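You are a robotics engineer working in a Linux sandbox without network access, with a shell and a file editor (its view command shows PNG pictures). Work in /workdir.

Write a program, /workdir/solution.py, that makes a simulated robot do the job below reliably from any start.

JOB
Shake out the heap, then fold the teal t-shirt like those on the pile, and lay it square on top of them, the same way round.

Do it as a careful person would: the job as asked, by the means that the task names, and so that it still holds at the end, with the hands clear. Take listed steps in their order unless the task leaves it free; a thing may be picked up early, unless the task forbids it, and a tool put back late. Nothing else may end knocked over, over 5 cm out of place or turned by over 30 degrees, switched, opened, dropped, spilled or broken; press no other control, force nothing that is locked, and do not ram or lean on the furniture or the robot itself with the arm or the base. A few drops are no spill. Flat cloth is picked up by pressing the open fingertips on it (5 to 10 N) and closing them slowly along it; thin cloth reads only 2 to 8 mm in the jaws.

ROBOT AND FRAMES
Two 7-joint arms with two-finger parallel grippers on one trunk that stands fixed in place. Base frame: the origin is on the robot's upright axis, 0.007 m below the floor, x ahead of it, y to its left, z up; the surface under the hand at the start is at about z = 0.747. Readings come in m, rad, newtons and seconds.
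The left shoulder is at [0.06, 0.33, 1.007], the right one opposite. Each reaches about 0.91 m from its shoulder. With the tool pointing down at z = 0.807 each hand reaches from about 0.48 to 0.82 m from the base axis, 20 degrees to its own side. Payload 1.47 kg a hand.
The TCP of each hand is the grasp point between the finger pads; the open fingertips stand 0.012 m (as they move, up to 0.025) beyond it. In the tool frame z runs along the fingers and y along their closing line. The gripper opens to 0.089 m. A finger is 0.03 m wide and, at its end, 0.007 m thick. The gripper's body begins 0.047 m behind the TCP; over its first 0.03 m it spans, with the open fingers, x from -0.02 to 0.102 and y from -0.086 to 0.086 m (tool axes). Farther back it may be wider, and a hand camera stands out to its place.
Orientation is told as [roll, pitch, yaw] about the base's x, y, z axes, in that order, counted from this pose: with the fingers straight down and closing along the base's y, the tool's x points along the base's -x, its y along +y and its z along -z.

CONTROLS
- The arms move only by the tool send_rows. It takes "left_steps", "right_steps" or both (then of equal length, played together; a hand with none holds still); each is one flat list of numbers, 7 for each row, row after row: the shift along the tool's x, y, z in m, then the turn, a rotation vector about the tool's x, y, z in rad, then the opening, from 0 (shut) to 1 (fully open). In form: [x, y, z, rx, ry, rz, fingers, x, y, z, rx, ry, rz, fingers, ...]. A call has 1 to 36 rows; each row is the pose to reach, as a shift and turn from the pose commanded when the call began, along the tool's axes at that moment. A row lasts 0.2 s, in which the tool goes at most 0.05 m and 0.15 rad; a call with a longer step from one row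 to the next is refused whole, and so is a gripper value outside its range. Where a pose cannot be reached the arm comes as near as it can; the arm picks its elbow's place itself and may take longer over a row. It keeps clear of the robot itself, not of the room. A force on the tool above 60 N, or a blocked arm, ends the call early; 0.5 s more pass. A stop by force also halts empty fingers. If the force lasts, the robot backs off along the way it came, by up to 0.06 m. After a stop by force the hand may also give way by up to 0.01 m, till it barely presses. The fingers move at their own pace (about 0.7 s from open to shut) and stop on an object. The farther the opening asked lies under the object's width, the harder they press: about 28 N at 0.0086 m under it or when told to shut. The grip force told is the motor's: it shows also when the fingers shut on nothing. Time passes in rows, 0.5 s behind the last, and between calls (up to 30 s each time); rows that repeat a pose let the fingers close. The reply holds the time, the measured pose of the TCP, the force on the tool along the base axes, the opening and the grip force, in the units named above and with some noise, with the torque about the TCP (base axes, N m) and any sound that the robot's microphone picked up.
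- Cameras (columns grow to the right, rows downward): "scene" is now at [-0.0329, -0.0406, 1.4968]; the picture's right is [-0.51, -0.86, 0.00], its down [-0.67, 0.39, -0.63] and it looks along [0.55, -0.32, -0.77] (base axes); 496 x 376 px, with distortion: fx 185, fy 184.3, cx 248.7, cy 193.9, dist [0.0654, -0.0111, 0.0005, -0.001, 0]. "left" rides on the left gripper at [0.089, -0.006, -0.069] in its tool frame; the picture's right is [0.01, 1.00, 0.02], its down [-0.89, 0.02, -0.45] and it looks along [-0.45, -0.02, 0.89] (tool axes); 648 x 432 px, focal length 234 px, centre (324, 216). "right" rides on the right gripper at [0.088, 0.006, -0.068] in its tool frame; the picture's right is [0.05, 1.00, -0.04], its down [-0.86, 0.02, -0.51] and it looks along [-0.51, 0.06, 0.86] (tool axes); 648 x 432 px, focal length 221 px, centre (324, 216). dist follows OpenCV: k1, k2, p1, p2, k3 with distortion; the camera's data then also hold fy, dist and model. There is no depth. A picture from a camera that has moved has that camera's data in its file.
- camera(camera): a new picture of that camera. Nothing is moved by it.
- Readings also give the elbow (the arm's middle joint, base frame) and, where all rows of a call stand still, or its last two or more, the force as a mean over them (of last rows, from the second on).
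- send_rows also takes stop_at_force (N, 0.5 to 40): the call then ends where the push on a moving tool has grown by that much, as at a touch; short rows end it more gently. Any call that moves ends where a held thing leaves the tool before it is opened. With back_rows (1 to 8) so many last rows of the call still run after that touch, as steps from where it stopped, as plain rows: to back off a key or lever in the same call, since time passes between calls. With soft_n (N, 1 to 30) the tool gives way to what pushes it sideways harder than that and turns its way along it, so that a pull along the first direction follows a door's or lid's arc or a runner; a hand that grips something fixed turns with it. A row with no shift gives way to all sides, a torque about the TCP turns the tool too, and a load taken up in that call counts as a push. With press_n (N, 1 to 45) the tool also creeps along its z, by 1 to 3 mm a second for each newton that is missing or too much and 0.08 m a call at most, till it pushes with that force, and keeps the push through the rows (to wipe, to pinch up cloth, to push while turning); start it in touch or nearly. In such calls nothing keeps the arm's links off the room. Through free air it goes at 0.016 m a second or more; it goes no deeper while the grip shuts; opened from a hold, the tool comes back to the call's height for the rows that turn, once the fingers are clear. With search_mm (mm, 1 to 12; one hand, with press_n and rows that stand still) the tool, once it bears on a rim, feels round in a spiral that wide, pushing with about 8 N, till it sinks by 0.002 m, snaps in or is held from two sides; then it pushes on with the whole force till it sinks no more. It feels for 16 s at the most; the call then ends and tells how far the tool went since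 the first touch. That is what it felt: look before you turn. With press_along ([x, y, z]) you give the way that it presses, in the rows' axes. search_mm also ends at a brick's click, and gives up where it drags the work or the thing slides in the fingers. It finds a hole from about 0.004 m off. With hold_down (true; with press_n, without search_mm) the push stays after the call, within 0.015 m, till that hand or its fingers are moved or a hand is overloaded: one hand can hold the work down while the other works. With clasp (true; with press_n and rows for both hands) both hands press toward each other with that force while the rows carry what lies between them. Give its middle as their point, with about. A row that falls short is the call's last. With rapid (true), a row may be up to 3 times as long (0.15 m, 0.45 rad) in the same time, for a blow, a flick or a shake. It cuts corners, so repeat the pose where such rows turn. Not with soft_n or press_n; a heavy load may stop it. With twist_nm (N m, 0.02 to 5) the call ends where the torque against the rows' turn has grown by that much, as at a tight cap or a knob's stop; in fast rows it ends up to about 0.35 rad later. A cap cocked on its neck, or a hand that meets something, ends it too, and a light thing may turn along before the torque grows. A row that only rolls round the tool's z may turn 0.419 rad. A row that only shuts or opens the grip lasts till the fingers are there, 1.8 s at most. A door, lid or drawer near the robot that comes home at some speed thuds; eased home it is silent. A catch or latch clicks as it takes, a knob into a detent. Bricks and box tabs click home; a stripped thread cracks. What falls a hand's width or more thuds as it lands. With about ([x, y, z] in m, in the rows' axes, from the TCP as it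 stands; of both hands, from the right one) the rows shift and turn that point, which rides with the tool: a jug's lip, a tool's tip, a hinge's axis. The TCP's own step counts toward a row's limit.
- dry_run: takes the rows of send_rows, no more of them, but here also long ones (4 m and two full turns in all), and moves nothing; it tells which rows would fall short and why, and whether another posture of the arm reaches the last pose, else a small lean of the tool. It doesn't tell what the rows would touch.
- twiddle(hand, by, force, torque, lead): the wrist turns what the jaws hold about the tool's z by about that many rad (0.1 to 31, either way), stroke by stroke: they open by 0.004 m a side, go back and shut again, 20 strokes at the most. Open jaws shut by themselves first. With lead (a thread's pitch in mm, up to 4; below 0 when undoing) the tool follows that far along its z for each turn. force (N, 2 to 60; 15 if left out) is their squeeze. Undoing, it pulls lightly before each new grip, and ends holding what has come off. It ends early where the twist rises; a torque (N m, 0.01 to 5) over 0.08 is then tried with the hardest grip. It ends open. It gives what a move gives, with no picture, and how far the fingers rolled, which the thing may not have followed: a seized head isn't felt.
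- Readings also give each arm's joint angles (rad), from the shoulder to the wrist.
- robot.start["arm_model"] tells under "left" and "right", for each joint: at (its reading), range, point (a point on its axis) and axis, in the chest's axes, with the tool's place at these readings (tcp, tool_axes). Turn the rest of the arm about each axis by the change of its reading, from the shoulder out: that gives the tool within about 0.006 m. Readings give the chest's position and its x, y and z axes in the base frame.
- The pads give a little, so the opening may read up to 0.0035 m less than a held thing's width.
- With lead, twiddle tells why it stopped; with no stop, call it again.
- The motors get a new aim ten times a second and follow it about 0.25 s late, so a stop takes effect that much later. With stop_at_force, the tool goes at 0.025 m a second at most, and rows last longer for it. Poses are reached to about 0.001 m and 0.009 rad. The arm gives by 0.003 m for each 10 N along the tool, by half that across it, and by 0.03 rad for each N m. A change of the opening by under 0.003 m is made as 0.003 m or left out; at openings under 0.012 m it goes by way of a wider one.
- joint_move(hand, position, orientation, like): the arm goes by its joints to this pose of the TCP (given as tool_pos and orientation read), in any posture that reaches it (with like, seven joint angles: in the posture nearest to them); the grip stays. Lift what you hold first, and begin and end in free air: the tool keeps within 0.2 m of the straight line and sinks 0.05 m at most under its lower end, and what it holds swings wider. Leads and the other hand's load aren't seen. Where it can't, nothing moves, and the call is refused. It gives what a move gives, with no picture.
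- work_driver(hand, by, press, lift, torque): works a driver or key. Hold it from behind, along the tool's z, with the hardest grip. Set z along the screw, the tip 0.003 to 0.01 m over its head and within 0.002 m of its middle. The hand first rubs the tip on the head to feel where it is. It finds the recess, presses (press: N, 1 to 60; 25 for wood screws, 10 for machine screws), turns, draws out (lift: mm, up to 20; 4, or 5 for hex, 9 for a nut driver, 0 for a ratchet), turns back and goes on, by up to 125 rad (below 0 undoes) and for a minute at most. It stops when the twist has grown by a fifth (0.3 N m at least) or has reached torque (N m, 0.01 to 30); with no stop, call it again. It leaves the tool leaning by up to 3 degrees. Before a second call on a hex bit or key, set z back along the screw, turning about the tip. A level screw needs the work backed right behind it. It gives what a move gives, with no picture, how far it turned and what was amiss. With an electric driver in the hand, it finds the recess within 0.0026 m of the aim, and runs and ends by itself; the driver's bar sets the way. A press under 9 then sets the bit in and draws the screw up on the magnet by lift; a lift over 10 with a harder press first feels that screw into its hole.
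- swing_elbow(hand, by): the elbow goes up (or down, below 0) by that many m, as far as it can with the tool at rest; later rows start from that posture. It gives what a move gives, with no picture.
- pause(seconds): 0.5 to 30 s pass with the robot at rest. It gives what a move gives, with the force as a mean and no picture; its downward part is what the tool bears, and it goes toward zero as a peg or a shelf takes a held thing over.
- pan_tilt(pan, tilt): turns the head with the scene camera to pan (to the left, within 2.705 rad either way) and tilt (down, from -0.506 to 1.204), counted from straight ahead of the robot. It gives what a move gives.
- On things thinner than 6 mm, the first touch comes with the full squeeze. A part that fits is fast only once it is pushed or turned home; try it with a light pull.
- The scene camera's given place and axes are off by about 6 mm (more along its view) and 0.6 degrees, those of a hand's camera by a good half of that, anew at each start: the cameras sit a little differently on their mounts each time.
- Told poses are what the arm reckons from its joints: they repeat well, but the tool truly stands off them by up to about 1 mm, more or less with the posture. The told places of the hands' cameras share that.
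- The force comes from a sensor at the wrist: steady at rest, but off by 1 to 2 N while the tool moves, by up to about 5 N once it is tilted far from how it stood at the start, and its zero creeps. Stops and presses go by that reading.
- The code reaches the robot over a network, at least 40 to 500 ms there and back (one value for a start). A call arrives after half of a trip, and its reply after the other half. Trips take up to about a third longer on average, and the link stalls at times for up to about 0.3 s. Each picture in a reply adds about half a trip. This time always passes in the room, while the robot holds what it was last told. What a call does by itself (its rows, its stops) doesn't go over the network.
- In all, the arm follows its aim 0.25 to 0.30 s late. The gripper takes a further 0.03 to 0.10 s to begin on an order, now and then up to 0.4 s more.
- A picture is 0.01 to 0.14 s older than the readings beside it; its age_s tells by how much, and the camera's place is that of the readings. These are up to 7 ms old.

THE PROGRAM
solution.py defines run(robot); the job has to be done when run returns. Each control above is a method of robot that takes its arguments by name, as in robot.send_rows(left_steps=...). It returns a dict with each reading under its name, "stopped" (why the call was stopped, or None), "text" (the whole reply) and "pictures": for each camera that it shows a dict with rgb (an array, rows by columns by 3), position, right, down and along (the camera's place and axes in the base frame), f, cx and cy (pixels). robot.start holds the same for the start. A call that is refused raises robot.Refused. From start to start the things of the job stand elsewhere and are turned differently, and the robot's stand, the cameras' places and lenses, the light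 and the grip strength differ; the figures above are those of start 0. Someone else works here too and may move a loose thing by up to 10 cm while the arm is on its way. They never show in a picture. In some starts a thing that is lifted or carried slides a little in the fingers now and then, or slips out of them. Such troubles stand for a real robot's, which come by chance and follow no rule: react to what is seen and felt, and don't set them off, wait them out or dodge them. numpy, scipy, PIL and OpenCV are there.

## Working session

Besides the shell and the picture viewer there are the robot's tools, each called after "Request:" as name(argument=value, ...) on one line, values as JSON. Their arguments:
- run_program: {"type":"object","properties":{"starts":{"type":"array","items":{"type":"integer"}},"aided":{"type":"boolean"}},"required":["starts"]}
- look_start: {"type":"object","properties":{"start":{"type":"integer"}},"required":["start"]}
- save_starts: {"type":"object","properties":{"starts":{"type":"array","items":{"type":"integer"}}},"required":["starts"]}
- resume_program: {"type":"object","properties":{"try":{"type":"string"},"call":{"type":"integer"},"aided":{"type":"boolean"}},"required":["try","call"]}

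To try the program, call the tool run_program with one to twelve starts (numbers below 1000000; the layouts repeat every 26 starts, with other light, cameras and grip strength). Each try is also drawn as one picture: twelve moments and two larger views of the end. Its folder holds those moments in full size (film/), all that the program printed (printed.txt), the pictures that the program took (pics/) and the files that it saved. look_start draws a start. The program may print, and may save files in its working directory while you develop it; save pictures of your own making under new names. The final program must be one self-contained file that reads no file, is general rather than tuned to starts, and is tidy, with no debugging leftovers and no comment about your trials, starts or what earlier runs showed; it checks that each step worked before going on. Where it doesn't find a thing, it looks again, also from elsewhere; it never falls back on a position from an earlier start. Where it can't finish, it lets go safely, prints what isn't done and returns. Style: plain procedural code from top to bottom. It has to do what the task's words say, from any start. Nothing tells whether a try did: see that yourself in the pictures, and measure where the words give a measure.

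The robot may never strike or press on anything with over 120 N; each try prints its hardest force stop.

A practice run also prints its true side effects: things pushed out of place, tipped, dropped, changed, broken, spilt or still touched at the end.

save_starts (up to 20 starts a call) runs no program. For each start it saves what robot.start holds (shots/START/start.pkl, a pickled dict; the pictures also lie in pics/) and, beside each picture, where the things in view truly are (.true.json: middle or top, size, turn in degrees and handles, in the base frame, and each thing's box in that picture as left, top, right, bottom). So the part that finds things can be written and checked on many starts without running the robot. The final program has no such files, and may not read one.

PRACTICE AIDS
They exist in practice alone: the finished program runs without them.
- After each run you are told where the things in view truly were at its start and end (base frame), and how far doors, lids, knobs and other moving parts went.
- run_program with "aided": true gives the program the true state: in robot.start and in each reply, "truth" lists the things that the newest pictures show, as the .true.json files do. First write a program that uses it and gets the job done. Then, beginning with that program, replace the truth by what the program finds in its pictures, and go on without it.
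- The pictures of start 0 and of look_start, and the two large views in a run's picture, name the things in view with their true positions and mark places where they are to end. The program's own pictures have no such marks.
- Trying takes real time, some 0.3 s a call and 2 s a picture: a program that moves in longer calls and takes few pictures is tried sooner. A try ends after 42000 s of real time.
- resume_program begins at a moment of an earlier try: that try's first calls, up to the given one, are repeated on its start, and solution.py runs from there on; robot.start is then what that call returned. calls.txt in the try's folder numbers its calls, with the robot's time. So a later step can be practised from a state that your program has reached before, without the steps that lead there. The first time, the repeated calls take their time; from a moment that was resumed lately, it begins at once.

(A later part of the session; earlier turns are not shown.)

```bash
cd /workdir && cat src/30_unfold.py
```

```text
# ---------------------------------------------------------------- taking and letting go

def holds(job, *hands, least=0.00015):
    return all(job.gap[hand] == 0 and job.reply[hand + "_finger_gap"] > least for hand in hands)


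def easy_yaw(hand, point, yaw):
    """Of the two yaws with the same closing line, the one in the middle of the wrist's range."""
    outward = heading(from_shoulder(hand, point))
    return outward + wrap(yaw - outward, np.pi)


def pinch_yaw(job, hand, point, yaw):
    """The yaw nearest to the wanted one at which the hand gets both fingertips down to a point."""
    yaws = yaw + np.linspace(0, wrap(heading(from_shoulder(hand, point)) - yaw), 16)
    return yaws[np.argmax(np.minimum(spare_on_table(job, hand, point, yaws, (-0.25, 0, 0.3, 0.6)), 0.018))]


def come_down(job, poses):
    if any(spare_reach(hand, fingertips(pose), pose[4:6]) < 0.008 for hand, pose in poses.items()):
        log(job, "UNREACHABLE")  #D
        return False
    return glide(job, {hand: [lifted_clear(job, hand), *(within_reach(hand, changed(pose, (0, 0, rise)))
                                                         for rise in (0.1, 0.02, 0))] for hand, pose in poses.items()})


def pinch(job, poses, shift=(0, 0, 0)):
    """Press the open fingertips on the cloth and close them along it; tells whether all hands hold it."""
    parts = (0, 0, 0, *np.linspace(0, 1, 7), 1)
    if come_down(job, poses):
        play(job, {hand: [changed(pose, part * np.array(shift), (1 - part) * pose[6]) for part in parts]
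                   for hand, pose in poses.items()}, press_n=7)
    return holds(job, *poses)


def let_go(job, hands, sweep, gap=0.03):
    """Open the fingers and draw them up out of the cloth, moving by `sweep` meanwhile."""
    stroke = ((0, 0), (0, 0), (0.4, 0.002), (0.8, 0.008), (1, 0.03), (1, 0.07))
    play(job, {hand: [within_reach(hand, changed(where(job, hand), (*(part * sweep), rise), gap))
                      for part, rise in stroke] for hand in hands})


def set_down(job):
    """Whatever went wrong: trail what is still held onto the free table, and clear both hands."""
    holding, laid = [hand for hand in HANDS if holds(job, hand)][-1:], None
    for hand in HANDS:
        if hand not in holding:
            if job.gap[hand] < 0.03:
                play(job, {hand: [changed(where(job, hand), gap=0.04)] * 3})
            park(job, hand)
    for hand in holding:
        laid = lay_rope(job, hand)
        park(job, hand)
    return laid


# ---------------------------------------------------------------- both hands together
# A pair is the left and the right hand's point; its line runs from the first to the second.

def pair_at(middle, line, span):
    return np.stack([middle + side * span / 2 * ray(line) for side in (-1, 1)], -2)


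def line_of(pair):
    return wrap(heading(pair[..., 1, :] - pair[..., 0, :]) + 1.4) - 1.4


def span_of(pair):
    return size(pair[..., 1, :] - pair[..., 0, :])


def hands_at(job):
    return np.array([fingertips(where(job, hand))[:2] for hand in HANDS])


def leans_for(pair):
    """Hands that work close together lean apart."""
    return np.clip((0.22 - span_of(pair)) / 0.065, 0, 1.6)[..., None] * (0.25, -0.09)


def both_at(job, pair, height, gap=0.0, roll=0.0, twists=(0, 0)):
    """The poses of both hands; in the air, hands that are one behind the other roll toward their own sides."""
    line = line_of(pair)
    apart = (line - np.clip(line, -2.1, -0.8)) * min(3.5 * height, 0.55)
    return {hand: pose_at(job, hand, point, height, line + twist, gap, lean, roll + side * apart)
            for hand, side, point, twist, lean in zip(HANDS, (-1, 1), pair, twists, leans_for(pair))}


def carry(job, stations, twists=(0, 0), mover=glide, **options):
    poses = [both_at(job, *station, twists=twists) for station in stations]
    return mover(job, {hand: [both[hand] for both in poses] for hand in HANDS}, **options)


def arms_cost(pair):
    """A cost for wrists that come near the other arm, their own shoulder or the end of their turning range."""
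    line = line_of(pair)
    wrists = pair - HAND_LENGTH * leans_for(pair)[..., None] * ray(line)[..., None, :]
    cost = 0
    for index, (hand, side) in enumerate(zip(HANDS, (-1, 1))):
        arm, other = from_shoulder(hand, wrists[..., index, :]), from_shoulder(hand, wrists[..., 1 - index, :])
        ahead, aside = np.moveaxis(turned(other, -heading(arm)), -1, 0)
        cost += excess(0.16 - side * aside - 0.5 * np.maximum(ahead - size(arm), 0), 0.04)
        cost += excess(0.29 - size(arm), 0.04) + excess(np.abs(line - heading(arm)) - 2.7, 0.2)
    return cost + excess(0.14 - span_of(pair), 0.02)


def crowding(job, hand, points):
    """A cost for a hand on the table that, leaning as its reach demands, comes near an edge or another thing."""
    arm = from_shoulder(hand, points)
    overhang = 1.2 * arm * np.clip(size(arm)[..., None] - 0.70, 0, 0.14)
    clearance = np.minimum(*(sample(job.elbowroom, points - part * overhang) for part in (0.4, 1)))
    return excess(0.035 - sample(job.room, points), 0.02) + excess(0.1 - clearance, 0.04)


def stretch_cost(hand, points):
    stretch = size(from_shoulder(hand, points))
    return excess(stretch - 0.68, 0.15) ** 2 + excess(stretch - 0.83, 0.015)


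def awkwardness(job, pair):
    """How hard it is to put both hands on the table at once; 1 is about the limit."""
    return arms_cost(pair) + sum(crowding(job, hand, points) + stretch_cost(hand, points)
                                 for hand, points in zip(HANDS, np.moveaxis(pair, -2, 0)))


# ---------------------------------------------------------------- shaking out

ROPE = 0.47
SHOW_AT, SHOW_HEIGHT = np.array([0.50, -0.22]), 0.54
HANG_ORIGIN = np.array([0.60, 0.0])
# Ways to lay the shirt down: beyond the hands (1) or on the robot's side of them (-1), how much farther than
# the hands its lower end is to land (that takes a fling), and a cost for the risk that it lands badly.
LAYS = ((1, -0.02, 0), (-1, -0.02, 0), (1, 0.05, 1.5), (1, 0.11, 3))


def shake(job, *hands):
    poses = {hand: where(job, hand) for hand in hands}
    play(job, {hand: [changed(pose, (0, 0, -drop)) for drop in (0.1, 0.1, 0, 0, 0.1, 0.1, 0)]
               for hand, pose in poses.items()}, rapid=True)


def tip_of(shirt, score):
    """The best point of the outline, and the direction in which the cloth runs out to it."""
    edge = outline(shirt.mask)
    tip = edge[np.argmax(score(edge))]
    cloth = points_of(shirt.mask)
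    return tip, unit(tip - cloth[size(cloth - tip) < 0.04].mean(0))


def grip_by(shirt, score):
    tip, out = tip_of(shirt, score)
    return tip - 0.018 * out


def plan_rope(job):
    """The start and heading of a free line on the table that begins within the left hand's reach."""
    def cost(plans):
        line = plans[:, None, :2] + np.linspace(0, ROPE + 0.04, 9)[:, None] * ray(plans[:, 2:])
        room = sample(job.room, line)
        lack = np.maximum([0.09, 0.11, 0.13, 0.14, 0.14, 0.14, 0.13, 0.1, 0.08] - room, 0).sum(1)
        left, right = size(from_shoulder("left", line[:, 0])), size(from_shoulder("right", line[:, -1]))
        return (lack - 0.05 * room.mean(1) + 0.3 * np.maximum(left - 0.66, 0) + 3 * np.maximum(left - 0.76, 0)
                + np.maximum(right - 0.70, 0))

    plan = cheapest(cost, (0.25, -0.6, -2.1), (0.8, 0.3, -0.95))[1]
    return plan[:2], plan[2]


def lay_rope(job, hand, turn=0.0):
    """Lift what one hand holds, shake it out, and trail it onto the table with its lowest end first."""
    start, angle = plan_rope(job)
    length = ROPE if hand == "right" else 0.04
    poses = [pose_at(job, hand, start + along * length * ray(angle), height, angle + turn)
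             for along, height in ((0.3, 0.60), (-0.06, 0.57), (0.02, 0.48), (0.5, 0.245), (1, 0.015))]
    glide(job, {hand: [lifted_clear(job, hand), poses[0]]})
    if holds(job, hand):
        shake(job, hand)
    laid = holds(job, hand) and glide(job, {hand: poses[1:]})
    let_go(job, [hand], 0.02 * ray(angle))
    job.shirt_at = start + ray(angle) * length / 2
    return SimpleNamespace(along=ray(angle), out=np.zeros(2), way=0) if laid and hand == "right" else None


def bare_pairs(fit):
    """The hem's corners and the sleeves' tips, where both lie bare in a fitted shape, each with its name."""
    found = []
    for in_cut, name in ((HEM_CORNERS, "hem"), (SLEEVE_TIPS, "sleeves")):
        over, image = mirrored(turned(in_cut, fit.angle) + fit.centre, fit.crease)
        covered = sample(CUT_DISTANCE, turned(image - fit.centre, -fit.angle) + CUT_AT) < 0.01
        if not (covered & (np.abs(over) > 0.04)).any():
            found += [(placed(fit, in_cut[::order]), name) for order in (1, -1)]
    return found


def choose_hold(job, shirt, fit, wanted):
    """The best two places to take a recognised shape by and their name, if any are within reach."""
    options = [(np.inf, None, None)]
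    for guesses, name in bare_pairs(fit):
        pair = np.array([grip_by(shirt, lambda edge: 0.9 * edge @ unit(guess - shirt.centre) - size(edge - guess))
                         for guess in guesses])
        if awkwardness(job, pair) < 1.5:
            options.append(((name != wanted) + 0.5 * awkwardness(job, pair), pair, name))
    return min(options, key=lambda option: option[0])[1:]


def choose_ends(job, shirt, laid, shortest):
    """Two places to take an unknown shape by: both ends of a rope, or else one end and what hung lowest."""
    left, low, right = (grip_by(shirt, lambda edge: edge @ toward)
                        for toward in (-laid.along - 0.4 * laid.out, laid.out, laid.along - 0.4 * laid.out))
    pairs = np.array([(left, low), (low, right)] if laid.way else [(left, right)])
    spans = span_of(pairs) * (awkwardness(job, pairs) < 1.5)
    log(job, "ROPE", *span_of(pairs), awkwardness(job, pairs))  #D
    return (pairs[np.argmax(spans)], "ends") if spans.max() > shortest else (None, None)


def hanging_view(job):
    """The shirt between the hands, drawn onto the upright plane through them, their middle at HANG_ORIGIN."""
    picture = job.robot.camera(camera="scene")["pictures"]["scene"]
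    log_photo(job, "scene", picture)  #D
    middle = np.mean([fingertips(where(job, hand)) for hand in HANDS], axis=0)
    flat = map_points() - HANG_ORIGIN
    points = middle + flat @ [[*ray(line_of(hands_at(job))), 0], [0, 0, 1]]
    colours, seen = redraw(picture, points)
    sight = points - picture["position"]
    drop = job.table + PILE_HEIGHT - picture["position"][2]
    behind = picture["position"] + sight * drop / np.minimum(sight[..., 2:], -1e-3)
    seen &= ~sample(grown(job.pile.mask, 0.02), behind[..., :2])
    seen &= (flat[..., 1] < 0.06) & (points[..., 2] > job.table)
    found = pieces(opened(teal(colours, 0.09) & seen, 0.006), 0.015)
    if not found:
        return None
    mask = found[0]
    for piece in pieces(print_in(colours, ndimage.binary_fill_holes(~opened(~mask, 0.04)))):
        if found[0][grown(piece, 0.02) & ~grown(piece, 0.01)].mean() > 0.5:
            mask = mask | grown(piece, 0.012)
    mask = ndimage.binary_fill_holes(mask)
    return SimpleNamespace(mask=mask, colours=colours, print=print_in(colours, mask), centre=points_of(mask).mean(0))


def plan_lay(job, shape, span, lay, next_step):
    """The cost of laying the hanging shirt down, and the middle and line of the hands at the end of that.

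    `shape` is given along the hands' line from its middle, and by depth under it.
    """
    way, gain, risk = lay
    depth, inner = shape[:, 1].max(), shape.mean(0) + 0.45 * (shape[::2] - shape.mean(0))

    def cost(plans):
        def at(points):
            return plans[:, None, :2] + turned(points * (1, way), plans[:, 2:])

        end, start = (at(np.array([(-span / 2, out), (span / 2, out)])) for out in (-0.028, depth - gain))
        total = excess(0.035 - sample(job.room, at(shape)), 0.012).mean(1)
        total += excess(0.025 - sample(job.gangway, at(np.vstack([shape, inner]))), 0.0035).mean(1)
        for index, hand in enumerate(HANDS):
            total += crowding(job, hand, 0.95 * end[:, index] + 0.05 * start[:, index])
            for pair, limit, strain in ((end, 0.85, 3), (start, 0.88, 1)):
                stretch = size(from_shoulder(hand, pair[:, index]))
                total += 500 * np.maximum(stretch - limit, 0) + strain * np.maximum(stretch - 0.72, 0)
        return total + arms_cost(end) + arms_cost(start) + next_step(at) + 0.1 * (plans[:, 2] + np.pi / 2) ** 2

    least, plan = cheapest(cost, (0.2, -0.7, -2.5), (0.85, 0.2, -0.5))
    return least + risk, plan[:2], plan[2], way, gain


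def lay_out(job, shape, twists, face_down, stake, next_step, strict=False):
    """Trail the shirt from both hands onto the table, with a fling where the arms are too short for that.

    It goes the way that is `face_down` unless the other costs less by `stake`: then that way, or if `strict` none.
    """
    span, depth = span_of(hands_at(job)) - 0.012, shape[:, 1].max()
    plans = [plan_lay(job, shape, span, (way, gain, risk + stake * (way != face_down)), next_step)
             for way, gain, risk in LAYS]
    cost, end, line, way, gain = min(plans, key=lambda plan: plan[0])
    log(job, "LAY", cost, end, line, "way", way, "gain", gain, "depth", depth, "span", span, np.array([p[0] for p in plans]))  #D
    if strict and way != face_down:
        return None
    out = way * left_of(ray(line))
    job.shirt_at = end + out * depth / 2

    def stations(*steps):
        return [(pair_at(end + out * ahead, line, span), height) for ahead, height in steps]

    far, high = depth - gain, depth + 0.07
    if gain > 0:
        back = max(far - 0.3, -0.03)
        laid = carry(job, stations((back, high)), twists) and carry(job, stations(
            (0.7 * back + 0.3 * far, high), (0.3 * back + 0.7 * far, high), (far, high - 0.02),
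            (far - 0.01, high - 0.14), (0.8 * far, max(high - 0.26, 0.08)), (0.6 * far, max(high - 0.37, 0.06)),
            (0.42 * far, max(high - 0.48, 0.045)), (0.26 * far, 0.025), (0.12 * far, 0.015), (0.03 * far, 0.012),
            (0, 0.01)), twists, play, rapid=True)
    else:
        laid = carry(job, stations((far - 0.03, high), (far, depth + 0.025), (depth - 0.085, depth - 0.04),
                                   (depth / 2 - 0.045, depth / 2), (-0.015, 0.01)), twists)
    if not laid:
        return None
    let_go(job, HANDS, -0.03 * out)
    park(job, "left")
    return SimpleNamespace(along=ray(line), out=out, way=way)


def hold_up(job, pair, slack, taut):
    """Lift the shirt with both hands, stretch and shake it; returns the view of it and the hands' twists."""
    line = line_of(pair)
    twists = [pinch_yaw(job, hand, point, line) - line for hand, point in zip(HANDS, pair)]
    if pinch(job, both_at(job, pair, 0.008, 0.04, twists=twists)):
        carry(job, [(pair_at(pair.mean(0), line, span_of(pair) - 0.02), 0.1),
                    (pair_at(SHOW_AT, -np.pi / 2, slack), SHOW_HEIGHT)], twists)
    if holds(job, *HANDS):
        carry(job, [(pair_at(SHOW_AT, -np.pi / 2, taut), SHOW_HEIGHT)], twists, stop_at_force=1.5)
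    if holds(job, *HANDS):
        shake(job, *HANDS)
    return holds(job, *HANDS) and hanging_view(job), twists


def spread(job, pair, way):
    """Shake the shirt out by two far ends, and lay it down so that better holds come within reach."""
    hanging, twists = hold_up(job, pair, span_of(pair) - 0.03, span_of(pair) + 0.12)
    if not hanging:
        return None
    fit = fit_creased(hanging)
    log(job, "HANG span", span_of(hands_at(job)), "open", area(hanging.mask) / area(CUT_MASK), "error", fit.error, "print", area(hanging.print), [w for _, w in bare_pairs(fit)])  #D
    log_map(job, "hang", hanging.colours, [hanging.mask, hanging.print], [HANG_ORIGIN], [placed(fit, CUT_EDGE)])  #D

    def next_hold(at):
        return np.min([(name != "hem") + 4 * np.tanh(awkwardness(job, at((points - HANG_ORIGIN) * (1, -1))) / 3)
                       for points, name in bare_pairs(fit)] or [0], axis=0)

    face_down = 1 if area(hanging.print) > 0.0004 else way or -1
    hem_is_next = any(name == "hem" for _, name in bare_pairs(fit))
    return lay_out(job, (outline(hanging.mask)[::16] - HANG_ORIGIN) * (1, -1), twists,
                   face_down, 2.5 * hem_is_next, next_hold)


def hung_by_hem(points):
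    """Where points of the cut hang under the hem's middle; the sleeves droop."""
    return np.column_stack([np.clip(points[:, 1], -0.21, 0.21), points[:, 0] + 0.195])


def spread_by_hem(job, pair, way):
    """Shake the shirt out by its hem and lay it on its face, the way that is known or that its print shows."""
    hanging, twists = hold_up(job, pair, min(span_of(pair), 0.25), 0.32)
    if not hanging:
        return None
    log(job, "HANG span", span_of(hands_at(job)), "open", area(hanging.mask) / area(CUT_MASK), "print", area(hanging.print))  #D
    log_map(job, "hang", hanging.colours, [hanging.mask, hanging.print], [HANG_ORIGIN])  #D

    def side_folds(at):
        stretch = size(from_shoulder("right", at(hung_by_hem(np.vstack([HEM_CORNERS, SLEEVE_TIPS])))))
        return (excess(stretch - 0.72, 0.08) + excess(0.28 - stretch, 0.06)).sum(1)

    way = way or (1 if area(hanging.print) > 0.0004 else -1)
    return lay_out(job, hung_by_hem(CUT_EDGE[::2]), twists, way, 2.5, side_folds, strict=job.rounds > 5)


def leeway_of(job):
    """The factor on all tolerances, which widen a little as the rounds run out."""
    return np.interp(job.rounds, (0, ROUNDS - 10), (1.6, 1))


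def lies_open(job, shirt, fit):
    """Whether the shirt lies whole from collar to hem, with its sides spread out."""
    outside = distance_to(shirt.mask) - depth_in(shirt.mask)
    flaws = [np.abs(sample(outside, placed(fit, marks))).max() / limit
             for marks, limit in ((CUT_COLLAR, 0.015), (CUT_SHOULDERS, 0.022), (CUT_SIDES, 0.03), (CUT_HEM, 0.038))]
    log(job, "OPEN?", np.array(flaws), "error", fit.error, "print", area(shirt.print))  #D
    return max(flaws) < leeway_of(job)


def choose_tip(job, shirt, along):
    """The bit of cloth that sticks out most, away from both ends of its length; its direction and prominence."""
    core = distance_to(opened(shirt.mask, min(0.05, 0.8 * depth_in(shirt.mask).max())))
    ends = [] if along is None else np.percentile(outline(shirt.mask) @ along, (0, 100))

    def prominence(edge):
        cost = 2 * np.maximum(0.05 - sample(job.room, edge), 0)
        cost += np.maximum(np.abs(size(from_shoulder("right", edge)) - 0.53) - 0.26, 0)
        for end, keep_off in zip(ends, (0.06, 0.11)):
            cost += np.maximum(keep_off - np.abs(edge @ along - end), 0)
        return sample(core, edge) - cost

    tip, out = tip_of(shirt, lambda edge: prominence(edge) + edge @ job.random.normal(0, 0.03, 2))
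    return tip, out, prominence(tip)


def dangle(job, shirt, step, laid):
    """Shake the shirt out by one bit of it and lay it down at full length; returns the bit's name, and how it lies."""
    tip, out, prominence = choose_tip(job, shirt, laid and laid.along)
    if laid and (step in (None, "flank") or step == "tip" and prominence < 0.035):
        step, (tip, out) = "end", tip_of(shirt, lambda edge: -edge @ laid.along)
    else:
        step = "flank" if step in ("tip", "end") else "tip"
    log(job, "SINGLE", step, tip, prominence)  #D
    yaw = pinch_yaw(job, "right", tip, easy_yaw("right", tip, heading(out)))
    taken = pinch(job, {"right": pose_at(job, "right", tip - 0.018 * out, 0.008, yaw, 0.045)})
    return step, taken and lay_rope(job, "right", np.pi * (ray(yaw) @ out < 0))


def shake_out(job, laid):
    """Work from the heap to a shirt that lies open on its face; returns the view of it and the fitted cut.

    Dangling brings a corner to each end, spreading by those shows both sleeves, and spreading by them the hem.
    """
    step, dangles, guesses = None, 0, 0
    while job.rounds > 0:
        job.rounds -= 1
        shirt = find_shirt(job)
        pair, hold, way = None, None, None
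        if step == "hem":
            fit, face_up = fit_open(shirt, heading(laid.out)), area(shirt.print) > 0.0004
            log_map(job, "flat", shirt.colours, [shirt.mask], [], [placed(fit, CUT_EDGE)])  #D
            if lies_open(job, shirt, fit) and not face_up:
                return shirt, fit
            if fit.error < job.random.uniform(0.008, 0.02):
                pair, hold = choose_hold(job, shirt, fit, "sleeves")
                way = laid.way * (-1) ** (int(face_up) + (hold == "sleeves"))
        elif laid and area(shirt.mask) > 0.47 * area(CUT_MASK):
            fit = fit_creased(shirt)
            log(job, "CREASED", fit.error, [(w, round(float(awkwardness(job, p)), 1)) for p, w in bare_pairs(fit)])  #D
            if fit.error < job.random.uniform(0.007, 0.014):
                pair, hold = choose_hold(job, shirt, fit, "hem")
        if laid and not hold and guesses < 3:
            pair, hold = choose_ends(job, shirt, laid, np.interp(dangles, (0, 1, 6), (0.25, LEAST, 0.35)))
        if hold:
            log(job, "PAIR", repr(hold), pair.ravel())  #D
            step, laid = hold, (spread_by_hem if hold == "hem" else spread)(job, pair, way)
        else:
            step, laid = dangle(job, shirt, step, laid)
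        dangles, guesses = (0, guesses + (hold == "ends")) if hold else (dangles + 1, 0)
        if not laid:
            step, laid = None, set_down(job)
    raise Unfinished("the t-shirt is not folded: it would not come to lie neatly")
```

```bash
cd /workdir && python3 dev/story.py 033 2>&1 | head -150
```

```text
82 s8 ends9 lay+ sleeves12 lay- hem14 lay+ open16(0.5,0.6,0.3,0.2) t t t t aim2 aim0 NEAT26(0.1,0.3,0.4,0.5) HALVE29(0.03>0.041) aim370 aim22 aim0 NEAT32(0.3,0.0,0.2,0.4) tog35(426) PILE ON36(7,10,-6,0) PILE ON37(9,10,-8,-0)
83 s8 e9 sleeves10 lay+ sleeves13 lay- hem15 lay+ open18(0.6,0.2,0.1,0.3) t t t t aim0 NEAT29(0.1,0.0,0.6,0.4) HALVE32(0.03>0.034) aim201 aim65 aim0 NEAT35(0.3,0.2,0.3,0.3) tog38(185) PILE ON39(7,1,5,6) PILE ON40(7,1,3,5)
84 s8 e9 ends10 lay- hem12 lay- open14(0.4,1.1,0.1,0.2 P) sleeves14 lay- hem16 lay- open18(0.7,1.3,0.1,0.2 P) sleeves18 lay- hem20 lay- open22(0.7,0.9,0.2,0.2 P) sleeves22 lay- hem24 lay- open26(0.6,1.4,0.1,0.2 P) sleeves26 lay- hem28 lay- open30(0.7,0.9,0.2,0.3 P) sleeves30 lay-
85 s8 e9 ends10 lay+ s12 ends13 lay- hem15 lay+ open17(0.6,0.3,0.3,1.0) sleeves17 lay- hem19 lay+ open21(0.4,0.4,0.3,0.7) t t t t aim16r aim2 NEAT31(0.4,0.3,0.3,0.4) HALVE34(0.09>0.094) aim332 aim129 aim0 NEAT37(0.3,0.2,0.3,0.6) tog40(417) PILE ON41(30,29,-3,26) PILE ON42(30,28,-4,25)
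86 s8 e9 sleeves10 lay- sleeves12 lay+ ends15 lay- sleeves17 lay- ends19 lay+ s21 ends22 lay- hem24 lay+ open27(2.4,2.1,0.3,1.5) s27 ends28 lay+ s31
87 s8 ends9 lay- sleeves11 lay- hem13 lay+ open16(0.3,0.1,0.2,0.5) t t t t aim19r aim3 NEAT29(0.4,0.1,0.4,0.8) HALVE32(0.03>0.035) aim401 aim68 aim0 NEAT35(0.5,0.1,0.8,0.7) tog38(280) PILE ON39(14,12,8,-3) PILE ON40(13,10,7,-4)
88 s8 ends9 lay- sleeves11 lay- hem13 lay+ open16(0.4,0.1,0.3,0.3) t t t t aim19 !!107 !!108 aim1 NEAT26(0.4,0.1,0.4,0.3) HALVE29(0.00>-0.005) aim370 aim80 aim0 NEAT32(0.9,0.0,0.2,0.2) tog35(325) PILE ON36(12,19,9,-8) PILE ON37(10,19,7,-10)
89 s8 e9 f10 ends11 lay- hem13 lay+ open15(0.3,0.1,0.3,0.2) t t t t aim24 aim1 NEAT25(0.1,0.4,0.5,0.3) miss !!124 miss s29 e30 ends31 lay+ sleeves33 lay+
90 s8 ends9 lay- hem11 lay+ open13(0.8,0.5,0.4,1.0) t t t t aim1 NEAT21(0.5,2.3,0.5,1.3) ends22 lay- s24 e25 ends26 lay- ends28 lay- ends30 lay-
91 s8 ends9 lay- sleeves11 lay- hem13 lay- open15(1.0,2.1,0.3,0.3) sleeves15 lay+ hem18 lay- open21(0.9,0.8,0.3,0.4) t t t t aim6r aim1 NEAT32(0.0,0.2,0.6,0.6) HALVE35(0.00>-0.006) aim35 aim0 NEAT37(0.4,0.4,0.1,0.5) tog40(267) PILE ON41(29,10,34,2) PILE ON42(26,10,33,2)
92 s8 e9 ends10 lay+ sleeves12 lay- hem14 lay+ open16(0.3,0.2,0.3,0.3) t t t t aim7 aim1 NEAT25(0.1,0.3,0.7,0.2) HALVE28(0.03>0.045) aim364 aim143 aim29 aim0 NEAT32(0.5,0.3,0.3,0.4) notup tog38(224) PILE ON39(14,10,22,7) PILE ON40(14,10,20,8)
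93 s8 ends9 lay- ends11 lay- ends13 lay+ s15 ends16 lay- hem18 lay+ open21(0.5,0.4,0.2,0.7) t t t t aim21r aim3 aim1 NEAT32(0.1,0.2,0.3,0.4) HALVE35(0.03>0.042) aim392 aim87 aim3 aim0 NEAT39(0.1,0.5,0.3,0.5) tog42(99) PILE ON43(10,12,-16,1) PILE ON44(11,12,-19,1)
```

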